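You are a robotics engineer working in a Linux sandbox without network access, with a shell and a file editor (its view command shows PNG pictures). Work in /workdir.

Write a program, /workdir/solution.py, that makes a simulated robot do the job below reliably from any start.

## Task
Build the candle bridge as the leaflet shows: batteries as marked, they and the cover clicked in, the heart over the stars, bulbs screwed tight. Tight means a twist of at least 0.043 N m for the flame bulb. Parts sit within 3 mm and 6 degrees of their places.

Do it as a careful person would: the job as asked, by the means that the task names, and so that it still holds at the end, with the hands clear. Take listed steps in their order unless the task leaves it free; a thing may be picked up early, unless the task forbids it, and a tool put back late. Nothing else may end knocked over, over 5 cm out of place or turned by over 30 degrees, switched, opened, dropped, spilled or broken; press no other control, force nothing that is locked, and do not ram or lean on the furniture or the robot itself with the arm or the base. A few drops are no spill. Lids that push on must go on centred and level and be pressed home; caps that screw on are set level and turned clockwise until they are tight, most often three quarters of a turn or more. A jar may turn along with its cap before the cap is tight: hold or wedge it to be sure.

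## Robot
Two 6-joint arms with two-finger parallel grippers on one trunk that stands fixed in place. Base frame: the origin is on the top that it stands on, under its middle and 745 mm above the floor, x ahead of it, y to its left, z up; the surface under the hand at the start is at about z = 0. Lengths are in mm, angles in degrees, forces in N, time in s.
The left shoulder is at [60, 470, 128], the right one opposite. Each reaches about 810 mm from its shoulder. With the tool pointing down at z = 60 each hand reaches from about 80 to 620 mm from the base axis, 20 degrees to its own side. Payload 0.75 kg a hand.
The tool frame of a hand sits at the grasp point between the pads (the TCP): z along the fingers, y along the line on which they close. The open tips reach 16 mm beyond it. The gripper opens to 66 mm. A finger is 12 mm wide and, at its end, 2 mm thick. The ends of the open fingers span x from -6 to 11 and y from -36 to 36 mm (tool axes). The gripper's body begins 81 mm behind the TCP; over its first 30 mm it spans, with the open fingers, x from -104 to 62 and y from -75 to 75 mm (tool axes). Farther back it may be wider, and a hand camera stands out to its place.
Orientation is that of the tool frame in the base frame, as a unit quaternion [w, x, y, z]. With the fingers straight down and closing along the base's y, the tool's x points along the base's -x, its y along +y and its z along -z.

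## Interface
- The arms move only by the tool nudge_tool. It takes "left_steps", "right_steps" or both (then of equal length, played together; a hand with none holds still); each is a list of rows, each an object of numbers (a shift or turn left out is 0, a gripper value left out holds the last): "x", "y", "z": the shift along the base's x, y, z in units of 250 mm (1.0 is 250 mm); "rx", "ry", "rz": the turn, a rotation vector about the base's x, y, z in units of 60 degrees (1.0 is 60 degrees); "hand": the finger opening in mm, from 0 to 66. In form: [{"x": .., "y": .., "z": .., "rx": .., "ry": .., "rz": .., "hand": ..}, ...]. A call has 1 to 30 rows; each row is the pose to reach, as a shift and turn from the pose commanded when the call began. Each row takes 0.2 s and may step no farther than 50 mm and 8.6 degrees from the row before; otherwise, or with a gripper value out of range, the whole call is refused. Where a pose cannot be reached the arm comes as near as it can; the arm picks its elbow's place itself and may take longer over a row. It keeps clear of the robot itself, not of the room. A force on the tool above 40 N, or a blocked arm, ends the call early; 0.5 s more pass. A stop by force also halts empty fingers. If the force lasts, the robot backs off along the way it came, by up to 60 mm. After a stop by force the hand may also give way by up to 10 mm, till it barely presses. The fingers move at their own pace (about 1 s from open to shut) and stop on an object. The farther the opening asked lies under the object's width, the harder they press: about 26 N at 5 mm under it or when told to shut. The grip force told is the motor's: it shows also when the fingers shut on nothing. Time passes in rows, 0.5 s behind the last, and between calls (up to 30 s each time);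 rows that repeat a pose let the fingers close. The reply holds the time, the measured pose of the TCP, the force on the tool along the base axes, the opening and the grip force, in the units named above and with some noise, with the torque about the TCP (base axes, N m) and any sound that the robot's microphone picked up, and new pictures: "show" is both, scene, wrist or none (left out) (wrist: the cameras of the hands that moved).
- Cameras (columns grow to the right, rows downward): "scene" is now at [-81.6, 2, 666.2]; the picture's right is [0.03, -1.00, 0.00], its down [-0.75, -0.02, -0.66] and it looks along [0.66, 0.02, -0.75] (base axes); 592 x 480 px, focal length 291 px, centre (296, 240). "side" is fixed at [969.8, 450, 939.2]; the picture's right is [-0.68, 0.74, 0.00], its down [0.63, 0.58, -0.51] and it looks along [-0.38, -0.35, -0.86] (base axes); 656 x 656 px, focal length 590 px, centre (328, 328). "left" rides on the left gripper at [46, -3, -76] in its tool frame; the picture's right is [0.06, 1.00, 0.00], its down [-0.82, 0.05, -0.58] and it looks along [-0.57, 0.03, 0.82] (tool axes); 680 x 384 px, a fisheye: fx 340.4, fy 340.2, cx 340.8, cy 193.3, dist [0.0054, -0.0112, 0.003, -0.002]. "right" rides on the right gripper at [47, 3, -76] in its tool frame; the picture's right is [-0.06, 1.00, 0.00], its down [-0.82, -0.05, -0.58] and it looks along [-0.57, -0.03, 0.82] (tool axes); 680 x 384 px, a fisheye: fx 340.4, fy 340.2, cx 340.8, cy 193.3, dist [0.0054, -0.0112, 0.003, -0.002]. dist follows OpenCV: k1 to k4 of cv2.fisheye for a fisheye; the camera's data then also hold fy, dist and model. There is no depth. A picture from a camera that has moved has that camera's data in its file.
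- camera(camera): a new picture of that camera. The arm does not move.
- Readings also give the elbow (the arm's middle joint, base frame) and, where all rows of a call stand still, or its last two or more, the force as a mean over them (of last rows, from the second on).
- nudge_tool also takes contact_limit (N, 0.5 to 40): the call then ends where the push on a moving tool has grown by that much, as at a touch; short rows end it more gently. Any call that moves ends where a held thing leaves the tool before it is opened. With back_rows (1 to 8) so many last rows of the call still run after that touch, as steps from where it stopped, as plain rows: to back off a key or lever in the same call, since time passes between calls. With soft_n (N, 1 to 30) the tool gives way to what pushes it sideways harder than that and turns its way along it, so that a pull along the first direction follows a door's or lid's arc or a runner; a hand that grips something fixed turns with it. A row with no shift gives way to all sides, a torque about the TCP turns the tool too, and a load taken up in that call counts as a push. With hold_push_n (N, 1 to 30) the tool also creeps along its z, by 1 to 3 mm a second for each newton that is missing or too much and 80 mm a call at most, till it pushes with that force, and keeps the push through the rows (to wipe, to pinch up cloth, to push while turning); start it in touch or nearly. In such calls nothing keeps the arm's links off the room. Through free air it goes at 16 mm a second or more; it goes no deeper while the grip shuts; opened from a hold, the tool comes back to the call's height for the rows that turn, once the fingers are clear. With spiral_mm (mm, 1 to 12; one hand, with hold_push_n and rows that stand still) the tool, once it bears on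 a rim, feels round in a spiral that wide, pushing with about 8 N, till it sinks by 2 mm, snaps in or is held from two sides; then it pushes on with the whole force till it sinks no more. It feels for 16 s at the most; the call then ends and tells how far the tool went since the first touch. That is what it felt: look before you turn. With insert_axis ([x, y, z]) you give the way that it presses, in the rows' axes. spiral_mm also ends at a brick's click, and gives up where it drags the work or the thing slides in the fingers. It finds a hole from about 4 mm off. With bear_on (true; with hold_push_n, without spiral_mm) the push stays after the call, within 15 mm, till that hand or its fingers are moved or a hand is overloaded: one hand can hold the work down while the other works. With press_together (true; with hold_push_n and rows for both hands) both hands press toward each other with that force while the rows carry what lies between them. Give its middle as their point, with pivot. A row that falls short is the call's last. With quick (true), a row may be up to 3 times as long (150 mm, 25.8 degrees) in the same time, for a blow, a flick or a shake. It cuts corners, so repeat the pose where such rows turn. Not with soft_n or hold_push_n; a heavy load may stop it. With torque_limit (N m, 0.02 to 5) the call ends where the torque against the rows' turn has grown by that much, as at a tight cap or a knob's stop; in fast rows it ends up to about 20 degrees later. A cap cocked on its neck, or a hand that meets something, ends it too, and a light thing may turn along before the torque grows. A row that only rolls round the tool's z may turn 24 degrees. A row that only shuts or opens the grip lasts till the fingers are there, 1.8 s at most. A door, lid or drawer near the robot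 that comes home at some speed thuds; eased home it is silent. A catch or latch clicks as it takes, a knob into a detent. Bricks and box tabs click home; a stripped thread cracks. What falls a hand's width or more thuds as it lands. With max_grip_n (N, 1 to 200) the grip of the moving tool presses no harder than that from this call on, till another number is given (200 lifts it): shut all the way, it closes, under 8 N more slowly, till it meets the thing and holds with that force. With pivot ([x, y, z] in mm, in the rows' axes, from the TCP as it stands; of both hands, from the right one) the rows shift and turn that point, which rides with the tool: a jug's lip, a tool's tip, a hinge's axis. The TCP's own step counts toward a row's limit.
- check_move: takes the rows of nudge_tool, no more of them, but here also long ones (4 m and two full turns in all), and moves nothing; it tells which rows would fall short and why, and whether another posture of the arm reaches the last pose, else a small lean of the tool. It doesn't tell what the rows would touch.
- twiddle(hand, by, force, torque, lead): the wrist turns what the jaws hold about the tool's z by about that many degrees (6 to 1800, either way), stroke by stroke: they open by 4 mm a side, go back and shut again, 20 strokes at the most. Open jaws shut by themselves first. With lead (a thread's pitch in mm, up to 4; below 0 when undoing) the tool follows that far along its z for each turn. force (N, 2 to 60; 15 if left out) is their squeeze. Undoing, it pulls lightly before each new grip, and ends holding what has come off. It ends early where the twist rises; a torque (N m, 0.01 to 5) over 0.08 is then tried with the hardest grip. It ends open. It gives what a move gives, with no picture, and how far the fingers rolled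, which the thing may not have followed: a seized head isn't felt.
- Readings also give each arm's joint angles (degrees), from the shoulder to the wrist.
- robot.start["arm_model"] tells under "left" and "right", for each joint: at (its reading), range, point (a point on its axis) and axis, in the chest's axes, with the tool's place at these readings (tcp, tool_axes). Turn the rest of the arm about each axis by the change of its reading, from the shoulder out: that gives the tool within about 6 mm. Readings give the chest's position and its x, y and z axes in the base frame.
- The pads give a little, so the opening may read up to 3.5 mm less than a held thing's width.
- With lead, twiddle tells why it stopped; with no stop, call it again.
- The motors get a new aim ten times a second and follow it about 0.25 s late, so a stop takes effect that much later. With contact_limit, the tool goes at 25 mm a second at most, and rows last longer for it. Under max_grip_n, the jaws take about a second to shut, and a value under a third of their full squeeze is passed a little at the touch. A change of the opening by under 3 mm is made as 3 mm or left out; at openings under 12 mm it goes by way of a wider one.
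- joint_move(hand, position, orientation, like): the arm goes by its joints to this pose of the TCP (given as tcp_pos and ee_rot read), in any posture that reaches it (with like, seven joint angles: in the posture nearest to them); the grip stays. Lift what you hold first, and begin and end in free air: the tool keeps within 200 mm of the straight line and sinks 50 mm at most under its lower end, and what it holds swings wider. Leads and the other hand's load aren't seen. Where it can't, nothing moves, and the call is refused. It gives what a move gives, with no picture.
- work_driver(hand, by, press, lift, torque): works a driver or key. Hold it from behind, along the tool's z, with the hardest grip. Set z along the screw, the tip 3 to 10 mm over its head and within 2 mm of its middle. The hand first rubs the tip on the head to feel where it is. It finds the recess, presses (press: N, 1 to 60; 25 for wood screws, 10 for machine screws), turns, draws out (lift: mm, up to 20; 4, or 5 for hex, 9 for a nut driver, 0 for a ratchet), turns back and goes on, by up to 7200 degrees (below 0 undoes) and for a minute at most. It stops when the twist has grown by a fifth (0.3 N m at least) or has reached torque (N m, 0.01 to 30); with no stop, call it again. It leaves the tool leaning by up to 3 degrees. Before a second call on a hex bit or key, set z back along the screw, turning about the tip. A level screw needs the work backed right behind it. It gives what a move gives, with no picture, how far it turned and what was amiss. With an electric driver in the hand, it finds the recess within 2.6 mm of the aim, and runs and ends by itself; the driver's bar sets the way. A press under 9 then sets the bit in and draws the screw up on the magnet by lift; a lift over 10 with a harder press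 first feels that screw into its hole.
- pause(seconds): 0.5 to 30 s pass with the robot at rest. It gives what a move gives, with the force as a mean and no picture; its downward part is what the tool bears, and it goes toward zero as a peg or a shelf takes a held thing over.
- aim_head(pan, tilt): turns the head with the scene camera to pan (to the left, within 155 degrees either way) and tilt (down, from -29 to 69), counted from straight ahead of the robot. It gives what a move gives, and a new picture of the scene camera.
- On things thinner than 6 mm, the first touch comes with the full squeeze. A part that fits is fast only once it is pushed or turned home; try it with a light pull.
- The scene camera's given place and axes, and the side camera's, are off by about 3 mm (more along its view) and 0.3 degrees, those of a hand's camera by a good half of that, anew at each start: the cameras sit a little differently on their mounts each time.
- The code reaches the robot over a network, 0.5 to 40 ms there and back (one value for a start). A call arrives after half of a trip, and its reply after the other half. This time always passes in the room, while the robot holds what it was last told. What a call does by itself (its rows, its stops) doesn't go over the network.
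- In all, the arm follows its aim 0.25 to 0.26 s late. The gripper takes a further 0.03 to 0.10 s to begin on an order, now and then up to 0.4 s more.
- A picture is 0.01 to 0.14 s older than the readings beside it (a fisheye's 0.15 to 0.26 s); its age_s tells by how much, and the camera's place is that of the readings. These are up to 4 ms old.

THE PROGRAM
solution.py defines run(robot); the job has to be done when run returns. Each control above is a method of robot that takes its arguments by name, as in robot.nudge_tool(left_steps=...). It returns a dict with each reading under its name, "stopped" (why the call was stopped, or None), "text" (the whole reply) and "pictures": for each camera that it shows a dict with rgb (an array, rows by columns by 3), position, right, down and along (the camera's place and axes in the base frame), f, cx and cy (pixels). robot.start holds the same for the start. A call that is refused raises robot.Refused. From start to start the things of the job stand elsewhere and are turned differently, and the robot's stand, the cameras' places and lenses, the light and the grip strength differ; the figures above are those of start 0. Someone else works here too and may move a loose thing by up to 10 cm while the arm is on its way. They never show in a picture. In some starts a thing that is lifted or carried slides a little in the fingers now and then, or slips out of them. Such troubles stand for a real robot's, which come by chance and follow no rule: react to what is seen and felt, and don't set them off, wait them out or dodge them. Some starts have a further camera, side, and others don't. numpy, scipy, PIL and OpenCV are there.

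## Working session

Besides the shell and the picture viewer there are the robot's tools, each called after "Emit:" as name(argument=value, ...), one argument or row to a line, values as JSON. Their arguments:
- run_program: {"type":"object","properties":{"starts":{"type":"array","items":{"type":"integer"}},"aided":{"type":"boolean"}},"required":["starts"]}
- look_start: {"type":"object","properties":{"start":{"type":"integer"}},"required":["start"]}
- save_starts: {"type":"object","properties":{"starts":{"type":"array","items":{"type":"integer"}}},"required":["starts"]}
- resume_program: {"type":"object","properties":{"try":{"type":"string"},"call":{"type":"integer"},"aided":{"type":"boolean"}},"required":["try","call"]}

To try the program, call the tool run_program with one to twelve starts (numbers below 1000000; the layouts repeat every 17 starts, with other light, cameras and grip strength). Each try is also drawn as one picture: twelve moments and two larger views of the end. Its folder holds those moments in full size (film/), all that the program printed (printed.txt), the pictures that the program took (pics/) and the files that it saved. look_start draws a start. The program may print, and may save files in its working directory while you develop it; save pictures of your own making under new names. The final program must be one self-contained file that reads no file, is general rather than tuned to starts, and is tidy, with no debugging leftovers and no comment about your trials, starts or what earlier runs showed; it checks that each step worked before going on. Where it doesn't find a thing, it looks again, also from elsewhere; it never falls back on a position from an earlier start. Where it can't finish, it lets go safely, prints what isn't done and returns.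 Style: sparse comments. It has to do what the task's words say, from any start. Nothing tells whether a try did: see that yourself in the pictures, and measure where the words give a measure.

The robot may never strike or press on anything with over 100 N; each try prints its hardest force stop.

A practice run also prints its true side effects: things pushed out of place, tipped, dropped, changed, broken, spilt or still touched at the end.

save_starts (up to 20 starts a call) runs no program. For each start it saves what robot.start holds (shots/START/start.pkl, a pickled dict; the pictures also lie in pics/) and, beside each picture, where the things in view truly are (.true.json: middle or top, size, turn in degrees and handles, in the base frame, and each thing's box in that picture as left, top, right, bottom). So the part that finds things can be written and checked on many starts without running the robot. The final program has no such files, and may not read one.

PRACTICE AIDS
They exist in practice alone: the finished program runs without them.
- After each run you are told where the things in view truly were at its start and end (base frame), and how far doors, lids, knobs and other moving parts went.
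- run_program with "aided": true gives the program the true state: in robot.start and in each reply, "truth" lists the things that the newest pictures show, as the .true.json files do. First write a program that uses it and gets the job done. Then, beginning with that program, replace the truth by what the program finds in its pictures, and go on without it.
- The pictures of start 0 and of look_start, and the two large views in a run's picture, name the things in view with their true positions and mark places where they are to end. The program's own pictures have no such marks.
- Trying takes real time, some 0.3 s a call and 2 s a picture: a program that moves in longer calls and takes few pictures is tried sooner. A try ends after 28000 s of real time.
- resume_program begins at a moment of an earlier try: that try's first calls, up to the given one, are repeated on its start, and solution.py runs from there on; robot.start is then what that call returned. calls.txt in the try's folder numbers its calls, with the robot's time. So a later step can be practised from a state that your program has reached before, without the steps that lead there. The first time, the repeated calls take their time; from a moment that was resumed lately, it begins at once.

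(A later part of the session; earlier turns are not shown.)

View /workdir/tmp/a.png

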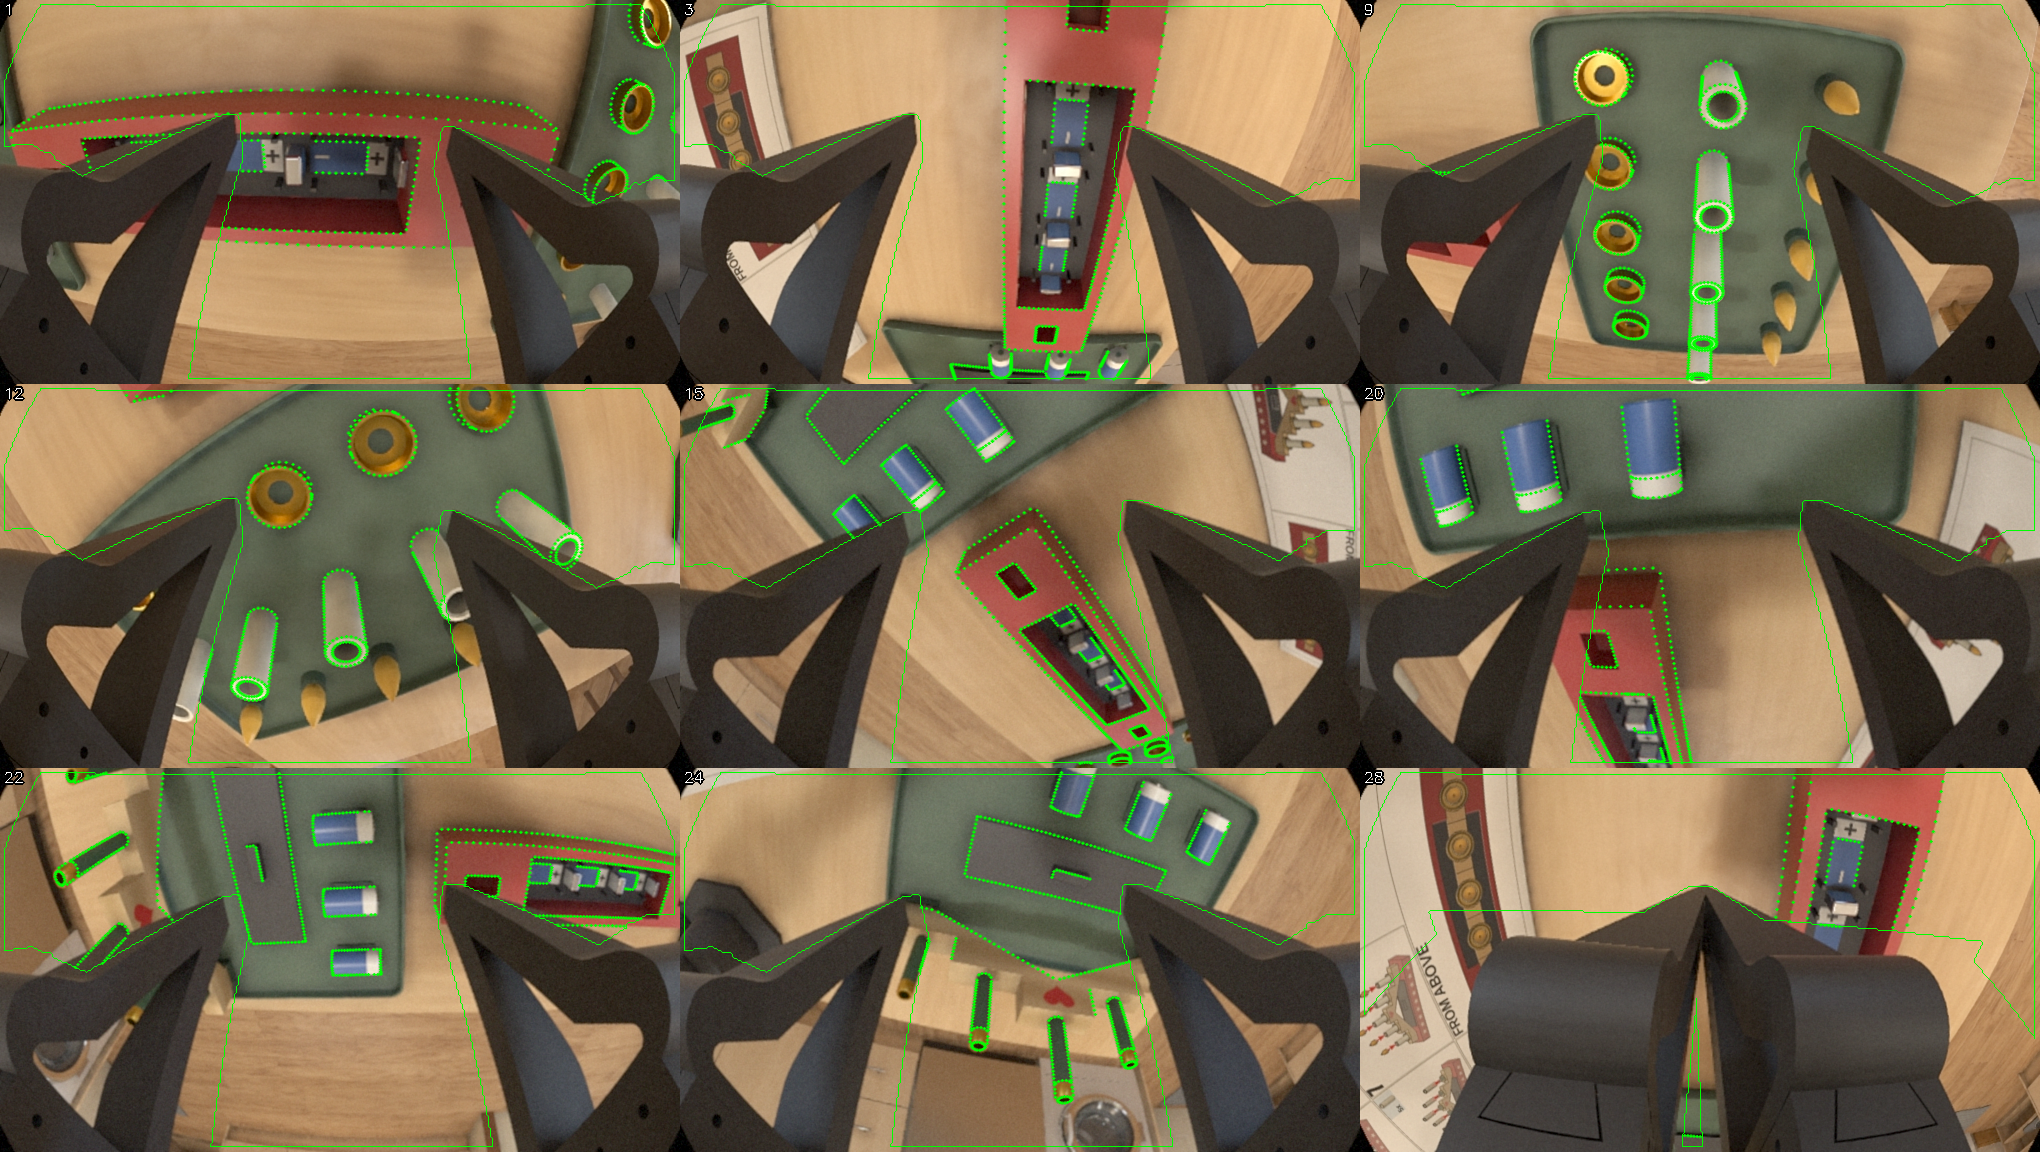

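```bash
cd /workdir; ls -la . src dev tmp runs | head -120
```

```text
.:
total 48
drwxr-xr-x  9 agent agent 4096 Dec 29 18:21 .
drwxr-xr-x 22 root  root  4096 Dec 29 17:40 ..
drwxr-xr-x  2 agent agent 4096 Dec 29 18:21 dev
drwxr-xr-x  2 agent agent 4096 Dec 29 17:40 pics
drwxr-xr-x  8 agent agent 4096 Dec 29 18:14 runs
drwxr-xr-x 19 agent agent 4096 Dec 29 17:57 shots
-rw-r--r--  1 agent agent 6428 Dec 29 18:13 solution.py
drwxr-xr-x  2 agent agent 4096 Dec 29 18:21 src
drwxr-xr-x  3 agent agent 4096 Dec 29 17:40 start0
drwxr-xr-x  2 agent agent 4096 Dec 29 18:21 tmp

dev:
total 84
drwxr-xr-x 2 agent agent 4096 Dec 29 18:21 .
drwxr-xr-x 9 agent agent 4096 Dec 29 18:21 ..
-rw-r--r-- 1 agent agent 2285 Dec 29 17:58 base0.py
-rw-r--r-- 1 agent agent 1658 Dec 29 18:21 c1.py
-rw-r--r-- 1 agent agent 1434 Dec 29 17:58 e1.py
-rw-r--r-- 1 agent agent 3334 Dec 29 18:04 e2.py
-rw-r--r-- 1 agent agent 3592 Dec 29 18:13 e3.py
-rw-r--r-- 1 agent agent 2774 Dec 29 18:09 g1.py
-rw-r--r-- 1 agent agent  582 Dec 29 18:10 g2.py
-rw-r--r-- 1 agent agent  875 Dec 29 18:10 g3.py
-rw-r--r-- 1 agent agent 1528 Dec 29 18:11 k1.py
-rw-r--r-- 1 agent agent 2806 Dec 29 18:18 k2.py
-rw-r--r-- 1 agent agent  641 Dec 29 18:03 leaf.py
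-rw-r--r-- 1 agent agent  185 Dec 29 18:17 lg.py
-rw-r--r-- 1 agent agent  551 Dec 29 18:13 logger.py
-rw-r--r-- 1 agent agent  764 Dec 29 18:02 mont.py
-rw-r--r-- 1 agent agent  241 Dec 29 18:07 pk.py
-rw-r--r-- 1 agent agent 1022 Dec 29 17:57 sum.py
-rw-r--r-- 1 agent agent  398 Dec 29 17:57 sum2.py
-rw-r--r-- 1 agent agent 2443 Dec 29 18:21 tools.py
-rw-r--r-- 1 agent agent 3640 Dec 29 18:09 vis0.py

runs:
total 32
drwxr-xr-x 8 agent agent 4096 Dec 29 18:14 .
drwxr-xr-x 9 agent agent 4096 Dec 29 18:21 ..
drwxr-xr-x 3 agent agent 4096 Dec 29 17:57 002_start1
drwxr-xr-x 4 agent agent 4096 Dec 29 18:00 003_start0
drwxr-xr-x 4 agent agent 4096 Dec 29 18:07 004_start13
drwxr-xr-x 4 agent agent 4096 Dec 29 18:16 005_start15
drwxr-xr-x 4 agent agent 4096 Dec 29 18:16 005_start2
drwxr-xr-x 4 agent agent 4096 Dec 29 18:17 005_start3

src:
total 36
drwxr-xr-x 2 agent agent  4096 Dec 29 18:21 .
drwxr-xr-x 9 agent agent  4096 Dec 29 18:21 ..
-rw-r--r-- 1 agent agent  2394 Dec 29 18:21 10_geom.py
-rw-r--r-- 1 agent agent 10472 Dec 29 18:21 20_shapes.py
-rw-r--r-- 1 agent agent  9500 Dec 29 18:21 30_view.py

tmp:
total 53636
drwxr-xr-x 2 agent agent     4096 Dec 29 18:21 .
drwxr-xr-x 9 agent agent     4096 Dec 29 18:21 ..
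-rw-r--r-- 1 agent agent  3720037 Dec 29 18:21 a.png
-rw-r--r-- 1 agent agent  3477856 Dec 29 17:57 all_scene.png
-rw-r--r-- 1 agent agent  4251874 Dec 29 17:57 all_side0.png
-rw-r--r-- 1 agent agent  4206492 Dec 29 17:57 all_side1.png
-rw-r--r-- 1 agent agent  3456453 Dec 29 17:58 all_side2.png
-rw-r--r-- 1 agent agent  3490949 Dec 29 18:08 b.png
-rw-r--r-- 1 agent agent 22865383 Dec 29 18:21 cal_005_start3.pkl
-rw-r--r-- 1 agent agent  7059994 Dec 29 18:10 cams_plinth.pkl
-rw-r--r-- 1 agent agent    38986 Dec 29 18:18 lag.pkl
-rw-r--r-- 1 agent agent   368079 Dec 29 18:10 v27.png
-rw-r--r-- 1 agent agent   372856 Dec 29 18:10 v28.png
-rw-r--r-- 1 agent agent   384139 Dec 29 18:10 v30.png
-rw-r--r-- 1 agent agent   388136 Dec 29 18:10 v31.png
-rw-r--r-- 1 agent agent   408607 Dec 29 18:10 v32.png
-rw-r--r-- 1 agent agent   394751 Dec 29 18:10 v33.png
```

```bash
cd /workdir; cat src/10_geom.py src/20_shapes.py src/30_view.py
```

```text
"""Builds the advent candle bridge: batteries, cover, arch, drip rings, sleeves, bulbs.

Parts are located by fitting their edges in the hand cameras. The same fits calibrate each arm, whose
readings are off by degrees. Lengths are in mm and angles in degrees; poses are 4x4 matrices.
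"""
import cv2
import numpy as np
from scipy.ndimage import gaussian_filter1d, map_coordinates
from scipy.spatial import ConvexHull
from scipy.spatial.transform import Rotation

X, Y, Z = np.eye(3)
RAD = np.pi / 180


# ---------------------------------------------------------------- geometry

def unit(v):
    return v / (np.linalg.norm(v, axis=-1, keepdims=True) + 1e-12)


def norm(v):
    return float(np.linalg.norm(v))


def wrap(angle):
    return (angle + 180) % 360 - 180


def heading(v):
    return np.degrees(np.arctan2(v[1], v[0]))


def angle_between(a, b):
    return np.degrees(np.arccos(np.clip(unit(a) @ unit(b), -1, 1)))


def at(x=0., y=0., z=0.):
    T = np.eye(4)
    T[:3, 3] = x, y, z
    return T


def turn(vector):
    T = np.eye(4)
    T[:3, :3] = cv2.Rodrigues(np.asarray(vector, float) * RAD)[0]
    return T


def flat(x, y, z, yaw):
    return at(x, y, z) @ turn(Z * yaw)


def pos(T):
    return T[:3, 3].copy()


def yaw_of(T):
    return heading(T[:3, 0])


def lean_of(T):
    return angle_between(T[:3, 2], Z)


def rotvec(T):
    return Rotation.from_matrix(T[:3, :3]).as_rotvec(degrees=True)


def inv(T):
    return np.linalg.inv(T)


def carry(T, points):
    return np.asarray(points, float) @ T[:3, :3].T + T[:3, 3]


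def shifted(T, shift):
    return at(*shift) @ T


def twisted(T, twist, about=None):
    """T turned by twist[3:] about a point (its own origin by default), then shifted by twist[:3]."""
    about = pos(T) if about is None else about
    return at(*(about + twist[:3])) @ turn(twist[3:]) @ at(*-about) @ T


def twist_between(A, B):
    return np.r_[pos(B) - pos(A), rotvec(B @ inv(A))]


def lever(r):
    """Maps a twist about a point to the same twist about the point r further on."""
    A = np.eye(6)
    A[:3, 3:] = np.cross(np.eye(3), r).T * RAD
    return A


def downward(yaw, tilt=0., toward=None):
    """Fingers down with the camera facing yaw; the tips are swung out by tilt toward a heading."""
    toward = yaw if toward is None else toward
    return turn(Z * toward) @ turn(-Y * tilt) @ turn(Z * (yaw - toward)) @ turn(Y * 180)


# ---------------------------------------------------------------- part models

# An edge is sought as a rise, from outside to inside, of one of these mixes of log R, G, B.
MIXES = np.array([[1, -1, 0], [.33, .33, .33], [-.33, -.33, -.33], [-.6, 0, .6], [.6, 0, -.6], [-1.2, 1.2, 0],
                  [1, -2, 1]], np.float32)
RED, LIGHT, DARK, BLUE, GOLD, GREEN, GREY = range(len(MIXES))


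class Shape:
    """Visible edges and occluding convex solids of a rigid thing."""

    def __init__(self):
        self.sharp, self.round, self.solids = [], [], []

    def solid(self, points):
        self.solids.append(np.unique(ConvexHull(points).equations.round(5), axis=0))
        return self

    def edge(self, a, b, face, side, kind, crease=None, gap=4.):
        """An edge of the face with normal `face`; `side` is the normal of the face beyond it."""
        a, b = np.array(a, float), np.array(b, float)
        n = max(2, int(norm(b - a) / gap))
        points = a + (np.arange(n)[:, None] + .7) / (n + .4) * (b - a)
        self._add(points, unit(b - a), face, side, kind, crease)

    def _add(self, points, along, face, side, kind, crease):
        columns = [np.broadcast_to(v, points.shape) for v in (points, along, face, side)]
        kinds = np.tile([-1 if k is None else k for k in (kind, crease)], (len(points), 1))
        self.sharp.append(np.hstack(columns + [kinds]))

    def outline(self, corners, face, kind, crease=None, gap=4., hole=False, skip=()):
        corners = np.array(corners, float)
        area = np.cross(corners, np.roll(corners, -1, 0)).sum(0) @ face
        for i, (a, b) in enumerate(zip(corners, np.roll(corners, -1, 0))):
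            if i not in skip:
                side = unit(np.cross(b - a, face)) * np.sign(area) * (-1 if hole else 1)
                self.edge(a, b, face, side, kind, crease, gap)
        return self

    def circle(self, centre, radius, face, kind, crease=None, hole=False, n=28):
        u = unit(np.cross(face, X if abs(face[0]) < .9 else Y))
        t = np.arange(n)[:, None] * 2 * np.pi / n
        out = np.cos(t) * u + np.sin(t) * np.cross(face, u)
        self._add(np.array(centre) + radius * out, np.cross(face, out), face, -out if hole else out, kind, crease)
        return self

    def foot(self, centre, radius, axis, kind, n=28):
        """The far rim of a cylinder, seen past its wall."""
        u = unit(np.cross(axis, X if abs(axis[0]) < .9 else Y))
        t = np.arange(n)[:, None] * 2 * np.pi / n
        out = np.cos(t) * u + np.sin(t) * np.cross(axis, u)
        self._add(np.array(centre) + radius * out, np.cross(axis, out), out, -axis, kind, None)
        return self

    def turned(self, origin, axis, profile, kind, gap=3., solid=True):
        """The silhouette of a body of revolution; profile lists (height, radius)."""
        h, r = np.array(profile, float).T
        if kind is not None:
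            n = max(2, int((h[-1] - h[0]) / gap))
            s = h[0] + (np.arange(n) + .6) / (n + .2) * (h[-1] - h[0])
            slope = (np.interp(s + .5, h, r) - np.interp(s - .5, h, r))
            self.round.append(np.c_[np.array(origin) + s[:, None] * axis, np.tile(axis, (n, 1)),
                                    np.interp(s, h, r), slope, np.full(n, kind)])
        if solid:
            u = unit(np.cross(axis, X if abs(axis[0]) < .9 else Y))
            t = np.arange(12)[:, None] * np.pi / 6
            out = np.cos(t) * u + np.sin(t) * np.cross(axis, u)
            few = slice(None, None, max(1, len(h) // 4))
            self.solid(np.vstack([np.array(origin) + a * axis + b * out for a, b in zip(h[few], r[few])]))
        return self

    def block(self, low, high, kind, crease=None, gap=4., solid=True):
        (a, b, c), (d, e, f) = low, high
        top = np.array([(a, b, f), (d, b, f), (d, e, f), (a, e, f)], float)
        self.outline(top, Z, kind, crease, gap)
        for i, normal in enumerate((-Y, X, Y, -X)):
            p, q, down = top[i], top[(i + 1) % 4], Z * (c - f)
            self.outline([p, q, q + down, p + down], normal, kind, gap=gap, skip=(0,))
        return self.solid(np.vstack([top, top + down])) if solid else self

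    def add(self, other, T=np.eye(4), edges=True):
        R = T[:3, :3]
        for s in other.sharp if edges else ():
            self.sharp.append(np.c_[carry(T, s[:, :3]), (s[:, 3:12].reshape(-1, 3) @ R.T).reshape(-1, 9), s[:, 12:]])
        for s in other.round if edges else ():
            self.round.append(np.c_[carry(T, s[:, :3]), s[:, 3:6] @ R.T, s[:, 6:]])
        self.solids += [s @ inv(T) for s in other.solids]
        return self

    def hides(self, eye, points, spare=1.5, grow=0.):
        ray = points - eye
        end = 1 - spare / np.linalg.norm(ray, axis=1)
        hidden = np.zeros(len(points), bool)
        for planes in self.solids:
            rate = ray @ planes[:, :3].T
            t = -(planes[:, :3] @ eye + planes[:, 3] - grow) / np.where(abs(rate) < 1e-9, 1e-9, rate)
            enter = np.where(rate < 0, t, 0).max(1)
            hidden |= enter < np.minimum(np.where(rate >= 0, t, np.inf).min(1), end)
        return hidden

    def edges(self, eye):
        """Points on visible edges, the outward normals of their planes of sight, and their kinds."""
        found = []
        if self.sharp:
            s = np.vstack(self.sharp)
            p, along, face, side = s[:, 0:3], s[:, 3:6], s[:, 6:9], s[:, 9:12]
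            sight = unit(eye - p)
            facing = (side * sight).sum(1)
            kind = np.where(facing > 0, s[:, 13], s[:, 12])
            kind = np.where((facing > 0) & (facing < .04) & (s[:, 12] != s[:, 13]), -1, kind)
            out = unit(np.cross(sight, along))
            across = np.cross(along, face)
            out *= np.sign((out * across).sum(1) * (across * side).sum(1))[:, None]
            found.append(np.c_[p, out, kind][((face * sight).sum(1) > .08) & (kind >= 0)])
        if self.round:
            s = np.vstack(self.round)
            centre, axis, r, slope = s[:, 0:3], s[:, 3:6], s[:, 6], s[:, 7]
            height = ((eye - centre) * axis).sum(1)
            radial = eye - centre - height[:, None] * axis
            c = (r + slope * height) / (np.linalg.norm(radial, axis=1) + 1e-9)
            for sign in (1, -1):
                out = (c[:, None] * unit(radial)
                       + sign * np.sqrt(np.clip(1 - c * c, 0, 1))[:, None] * np.cross(axis, unit(radial)))
                found.append(np.c_[centre + r[:, None] * out, unit(out - slope[:, None] * axis), s[:, 8]][abs(c) < .97])
        e = np.vstack(found)
        e = e[~self.hides(eye, e[:, :3], grow=-.4)]
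        return e[:, :3], e[:, 3:6], e[:, 6].astype(int)


def rectangle(x, length, width, z):
    return [(x + a * length / 2, b * width / 2, z) for a, b in ((-1, -1), (1, -1), (1, 1), (-1, 1))]


PLINTH_TOP, SEAT_Z, SEATS = 42., 21., (-61., 0., 61.)
POSTS, STEPS, POST_TALL, TENON = (-120., -60., 0., 60., 120.), (35., 70., 105., 70., 35.), 70., 18.
TRAY_Z = 4.


def plinth_shape(bay=True):
    """Origin under its middle, x toward the cells' plus ends; the stars face -y."""
    s = Shape().block((-168, -38, 0), (168, 38, PLINTH_TOP), RED, LIGHT, 6, solid=False)
    for low, high in (((-168, -38), (168, -28.2)), ((-168, 28.2), (168, 38)),
                      ((-168, -38), (-92.2, 38)), ((92.2, -38), (168, 38))):
        s.solid([(x, y, z) for x in (low[0], high[0]) for y in (low[1], high[1]) for z in (0, PLINTH_TOP)])
    for x in (-135, 135):
        s.outline(rectangle(x, 31, 19, PLINTH_TOP), Z, LIGHT, LIGHT, 3, hole=True)
    if bay:
        s.outline(rectangle(0, 184.4, 56.4, PLINTH_TOP), Z, RED, LIGHT, 4, hole=True)
        for x in SEATS:
            s.outline(rectangle(x - 6.2, 32.6, 20.4, 8.2), Z, BLUE, BLUE, 4, skip=(1, 3))
            s.edge((x + 10.1, -9, 8.2), (x + 10.1, 9, 8.2), Z, X, BLUE, BLUE, 3)
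        for x in (-91.5, -30.5, 30.5, 91.5):
            s.solid([(x + a, b, z) for a in (-5.5, 5.5) for b in (-9, 9) for z in (8, 27)])
    return s


def ring_shape():
    s = Shape().turned((0, 0, 0), Z, [(0, 18), (12, 18)], GOLD, solid=False).foot((0, 0, 0), 18, Z, GOLD)
    s.circle((0, 0, 12), 18, Z, GOLD, LIGHT, n=36)
    return s.turned((0, 0, 0), Z, [(0, 18), (12, 18)], None)


def sleeve_shape():
    s = Shape().turned((0, 0, 0), Z, [(0, 11), (65, 11)], LIGHT).foot((0, 0, 0), 11, Z, LIGHT, 20)
    return s.circle((0, 0, 65), 11, Z, LIGHT, LIGHT).circle((0, 0, 65), 7.3, Z, LIGHT, LIGHT, hole=True)


def cell_shape():
    """Origin in its middle, x toward the white plus end."""
    s = Shape().turned((0, 0, 0), X, [(-24, 13), (13, 13)], BLUE, solid=False)
    s.turned((0, 0, 0), X, [(15, 13), (23, 13)], LIGHT, solid=False)
    s.foot((-25, 0, 0), 13, X, BLUE).foot((14, 0, 0), 13, -X, BLUE).foot((24, 0, 0), 13, -X, LIGHT)
    return s.turned((0, 0, 0), X, [(-25, 13), (24, 13)], None)


def cover_shape():
    s = Shape().block((-95, -30, 0), (95, 30, 3), GREY, gap=4)
    return s.block((-18, -5, 3), (18, 5, 21), None, LIGHT, gap=3)


def arch_shape():
    """Origin between the shoulders of its tenons; the heart faces -y."""
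    s = Shape()
    half = [(0, 68), (116, 0), (155, 0), (155, 35), (90, 35), (90, 70), (30, 70), (30, 105)]
    profile = half + [(-x, z) for x, z in half[:0:-1]]
    for y in (-12, 12):
        s.outline([(x, y, z) for x, z in profile], Y * np.sign(y), GOLD, gap=5)
    for sign in (-1, 1):
        for piece in ([(0, 68), (30, 50.4), (30, 105), (0, 105)], [(30, 50.4), (90, 15.2), (90, 70), (30, 70)],
                      [(90, 15.2), (116, 0), (155, 0), (155, 35), (90, 35)]):
            s.solid([(sign * x, y, z) for x, z in piece for y in (-12, 12)])
    for x, z in zip(POSTS, STEPS):
        s.turned((x, 0, z), Z, [(1, 6), (57, 6)], DARK, solid=False).foot((x, 0, z), 6, Z, DARK, 12)
        s.turned((x, 0, z), Z, [(59, 6), (69, 6)], GOLD, solid=False).turned((x, 0, z), Z, [(0, 6), (70, 6)], None)
        s.foot((x, 0, z + 58), 6, Z, GOLD, 14).circle((x, 0, z + 70), 4.7, Z, LIGHT, LIGHT, hole=True, n=16)
    return s


def finger_solids(opening):
    """The fingers in the tool frame."""
    s = Shape()
    rows = [(16.5, -6.5, 6.5, -.3, 2.6), (-14, -19, 10, 2, 16), (-38, -29, 14, 3.6, 24), (-50, -34, 30, 4.5, 28),
            (-70, -37, 30, 6, 28)]
    for sign in (-1, 1):
        for pair in zip(rows, rows[1:]):
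            s.solid([(x, sign * (opening / 2 + y), z) for z, *xy in pair for x in xy[:2] for y in xy[2:]])
    return s


# ---------------------------------------------------------------- pictures and fitting

class View:
    """A picture with the pose of its camera and whatever blocks its sight."""

    def __init__(self, picture):
        self.rgb = picture['rgb'].astype(np.float32)
        u, _, v = np.linalg.svd(np.c_[picture['right'], picture['down'], picture['along']])
        self.pose = at(*picture['position'])
        self.pose[:3, :3] = u @ v
        self.f = np.array([picture['f'], picture.get('fy', picture['f'])])
        self.centre = np.array([picture['cx'], picture['cy']]) - .5
        self.dist = picture.get('dist')
        self.log = np.log(cv2.GaussianBlur(self.rgb, (0, 0), .8) + 12)
        self.blocker = Shape()
        self.doubt = np.zeros((6, 0))
        self._slopes = {}

    def _bend(self, t):
        return t * (1 + t * t * np.polyval(self.dist[::-1], t * t))

    def pixels(self, q):
        if self.dist is None:
            return q[..., :2] / np.maximum(q[..., 2:], 1e-3) * self.f + self.centre
        r = np.hypot(q[..., 0], q[..., 1]) + 1e-9
        t = np.minimum(np.arctan2(r, q[..., 2]), 1.5)
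        return q[..., :2] * (self._bend(t) / r)[..., None] * self.f + self.centre

    def project(self, points):
        return self.pixels(carry(inv(self.pose), points))

    def rays(self, uv):
        m = (np.asarray(uv, float) - self.centre) / self.f
        r = np.linalg.norm(m, axis=-1, keepdims=True) + 1e-9
        t = np.arctan(r) if self.dist is None else r
        for _ in range(0 if self.dist is None else 4):
            t = t + r - self._bend(t)
        return np.concatenate([m / r * np.sin(t), np.cos(t)], -1) @ self.pose[:3, :3].T

    def on_level(self, uv, z):
        d = self.rays(uv)
        return pos(self.pose) + d * (z - self.pose[2, 3]) / np.minimum(d[..., 2:], -.02)

    def inside(self, uv, rim=4):
        h, w = self.rgb.shape[:2]
        ok = (uv[..., 0] > rim) & (uv[..., 0] < w - 1 - rim) & (uv[..., 1] > rim) & (uv[..., 1] < h - 1 - rim)
        return ok if self.dist is None else ok & (np.linalg.norm(uv - self.centre, axis=-1) < 355)

    def clear(self, q):
        """Which points (camera frame) the picture can show."""
        return self.inside(self.pixels(q)) & ~self.blocker.hides(np.zeros(3), q, spare=0, grow=1.2)

    def slopes(self, blur):
        if blur not in self._slopes:
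            smooth = cv2.GaussianBlur(self.log, (0, 0), blur)
            self._slopes[blur] = [np.gradient(smooth, axis=a) * 2.5 * np.hypot(blur, 1.3) for a in (1, 0)]
        return self._slopes[blur]

    def sample(self, image, uv):
        uv = uv.astype(np.float32)
        return cv2.remap(image, uv[..., 0], uv[..., 1], cv2.INTER_LINEAR, borderMode=cv2.BORDER_REPLICATE)


class Fit:
    """Fits a shape to a view. The columns of `slack` are the one-sigma twists that its pose may take."""

    def __init__(self, view, shape, pose, slack, camera=True, search=True):
        self.view, self.shape, self.prior = view, shape, pose
        self.doubt = view.doubt if camera else np.zeros((6, 0))
        self.k = self.doubt.shape[1]
        self.slack = slack
        self.basis = np.c_[-lever(pos(pose) - pos(view.pose)) @ self.doubt, slack]
        self.z = np.zeros(self.basis.shape[1])
        self.information = np.zeros((len(self.z),) * 2)
        self.seen = self.matched = 0
        self.scatter = np.inf
        best = None
        for z in self._starts() if search else [self.z]:
            self.z = z
            for reach in (7, 5, 3.5, 2.5, 2.5):
                self._refine(reach)
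            merit = self.matched - .4 * self.seen - self.z @ self.z
            if best is None or merit > best[0]:
                best = merit, self.z, self.information, self.seen, self.matched, self.scatter
        _, self.z, self.information, self.seen, self.matched, self.scatter = best
        self.camera, self.pose = self._poses(self.z)
        self.share = self.matched / max(self.seen, 1)

    def _poses(self, z):
        return (twisted(self.view.pose, self.doubt @ z[:self.k]), twisted(self.prior, self.slack @ z[self.k:]))

    def _edges(self, z, everywhere=False):
        camera, pose = self._poses(z)
        T = inv(camera) @ pose
        p, out, kind = self.shape.edges(pos(inv(T)))
        q, out = carry(T, p), out @ T[:3, :3].T
        keep = self.view.inside(self.view.pixels(q), -30) if everywhere else self.view.clear(q)
        q, out, kind = q[keep], out[keep], kind[keep]
        R = camera[:3, :3]
        arm = (q - pos(T)) @ R.T
        basis = np.c_[-lever(pos(pose) - pos(camera)) @ self.doubt, self.slack]
        moves = basis[None, :3] + np.cross(basis[3:].T[None] * RAD, arm[:, None]).transpose(0, 2, 1)
        return q, out, kind, np.einsum('ji,njk->nik', R, moves)

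    def _starts(self):
        """Promising poses from a random search over the prior, narrowed in rounds."""
        view, rng = self.view, np.random.default_rng(0)
        q, out, kind, moves = self._edges(self.z, everywhere=True)
        if len(q) < 6:
            return [self.z]
        pick = rng.permutation(len(q))[:220]
        q, out, kind, moves = q[pick], out[pick], kind[pick], moves[pick]
        uv = view.pixels(q)
        normal = unit(view.pixels(q + .2 * out) - uv)
        grid = np.stack(np.meshgrid(np.arange(0, view.rgb.shape[1], 4.), np.arange(0, view.rgb.shape[0], 4.)), -1)
        rays = view.rays(grid.reshape(-1, 2)) @ view.pose[:3, :3]
        usable = view.clear(rays * np.median(np.linalg.norm(q, axis=1))).reshape(grid.shape[:2]).astype(np.float32)
        sensitivity = (view.pixels(q[:, None] + .02 * moves.transpose(0, 2, 1)) - uv[:, None]) / .02
        gain, axes = np.linalg.eigh(np.einsum('nia,nja->ij', sensitivity, sensitivity) / len(q))
        gain = np.sqrt(np.maximum(gain, 1e-9))
        if gain.max() < 1.5:
            return [self.z]

        def score(zs, blur):
            p = view.pixels(q + np.einsum('nik,sk->sni', moves, zs))
            gx, gy = (np.einsum('snc,nc->sn', view.sample(g, p), MIXES[kind]) for g in view.slopes(blur))
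            rise = -(gx * normal[:, 0] + gy * normal[:, 1])
            rise = np.clip((rise - .6 * abs(gx * normal[:, 1] - gy * normal[:, 0])) / .3, 0, 1)
            ok = view.sample(usable, p / 4) * view.inside(p)
            return (rise * ok + .25 * (1 - ok)).mean(1) - .004 * (zs * zs).sum(1)

        live = gain > .7
        zs = (rng.normal(size=(int(np.clip(60 * gain.max(), 300, 3000)), len(gain))) * 1.3 * live) @ axes.T
        starts = zs[:0]
        for blur, step in ((5., 7.), (5., 5.), (3., 3.5), (3., 2.5), (1.5, 2.), (1.5, 0.)):
            if blur > gain.max() and step:
                continue
            order = np.argsort(-score(zs, blur))
            starts = []
            for z in zs[order[:400]]:
                if len(starts) < 12 and all(norm((z - s) @ axes * gain) > 3 + step for s in starts):
                    starts.append(z)
            noise = rng.normal(size=(70 * len(starts), len(gain))) * np.minimum(step / gain, .8) * live
            zs = np.vstack([starts, np.repeat(starts, 70, 0) + noise @ axes.T])
        return starts[:3]

    def _refine(self, reach):
        view = self.view
        q, out, kind, moves = self._edges(self.z)
        self.seen, self.matched = len(q), 0
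        if len(q) < 4:
            return
        mm_per_px = np.linalg.norm(q, axis=1) / view.f[0]
        t = np.arange(-reach - 4, reach + 4.1, .5)
        uv = view.pixels(q[:, None] + out[:, None] * (mm_per_px[:, None] * t)[..., None])
        profile = np.einsum('ntc,nc->nt', view.sample(view.log, uv), MIXES[kind])
        rise = -gaussian_filter1d(profile, 1.5, order=1) * 8
        peak = (rise[:, 8:-8] >= rise[:, 7:-9]) & (rise[:, 8:-8] >= rise[:, 9:-7])
        merit = np.minimum(rise[:, 8:-8], .5) * peak * np.exp(-.5 * (t[8:-8] / reach) ** 2)
        rows, i = np.arange(len(q)), merit.argmax(1) + 8
        strength = np.where(merit.max(1) > 0, rise[rows, i], 0)

        # The edge lies where the colour changes fastest between the colours on its two sides.
        colour = view.sample(view.rgb, uv)
        change = unit(colour[rows, i + 5] - colour[rows, i - 5])
        steep = gaussian_filter1d(np.einsum('ntc,nc->nt', colour, change), 2., order=1)
        i = i - 3 + steep[rows[:, None], i[:, None] + np.arange(-3, 4)].argmax(1)
        a, b, c = steep[rows, i - 1], steep[rows, i], steep[rows, i + 1]
        offset = t[i] + .25 * np.clip((a - c) / np.minimum(a - 2 * b + c, -1e-6), -1, 1)

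        sure = np.clip((strength - .05) / .1, 0, 1)
        J = np.einsum('ni,nik->nk', out, moves) / mm_per_px[:, None]
        step, spread = np.zeros(len(self.z)), reach / 4
        for _ in range(6):
            miss = offset - J @ step
            weight = sure / (1 + (miss / spread) ** 2) ** 2 / (1.5 * spread) ** 2
            self.information = J.T @ (weight[:, None] * J)
            step = np.linalg.solve(self.information + np.eye(len(step)), J.T @ (weight * offset) - self.z)
        self.z = self.z + step
        miss = abs(offset - J @ step)
        good = (sure > .3) & (miss < 1.2)
        self.matched = int(good.sum())
        self.scatter = float(np.sqrt(np.mean(miss[good] ** 2))) if good.any() else np.inf

    def good(self, share=.55, count=20):
        return self.share >= share and self.matched >= count


def slack(shift=0., rise=0., tilt=0., spin=0.):
    """Twists for a thing that stands on a level surface."""
    return np.diag([shift, shift, rise, tilt, tilt, spin])
```

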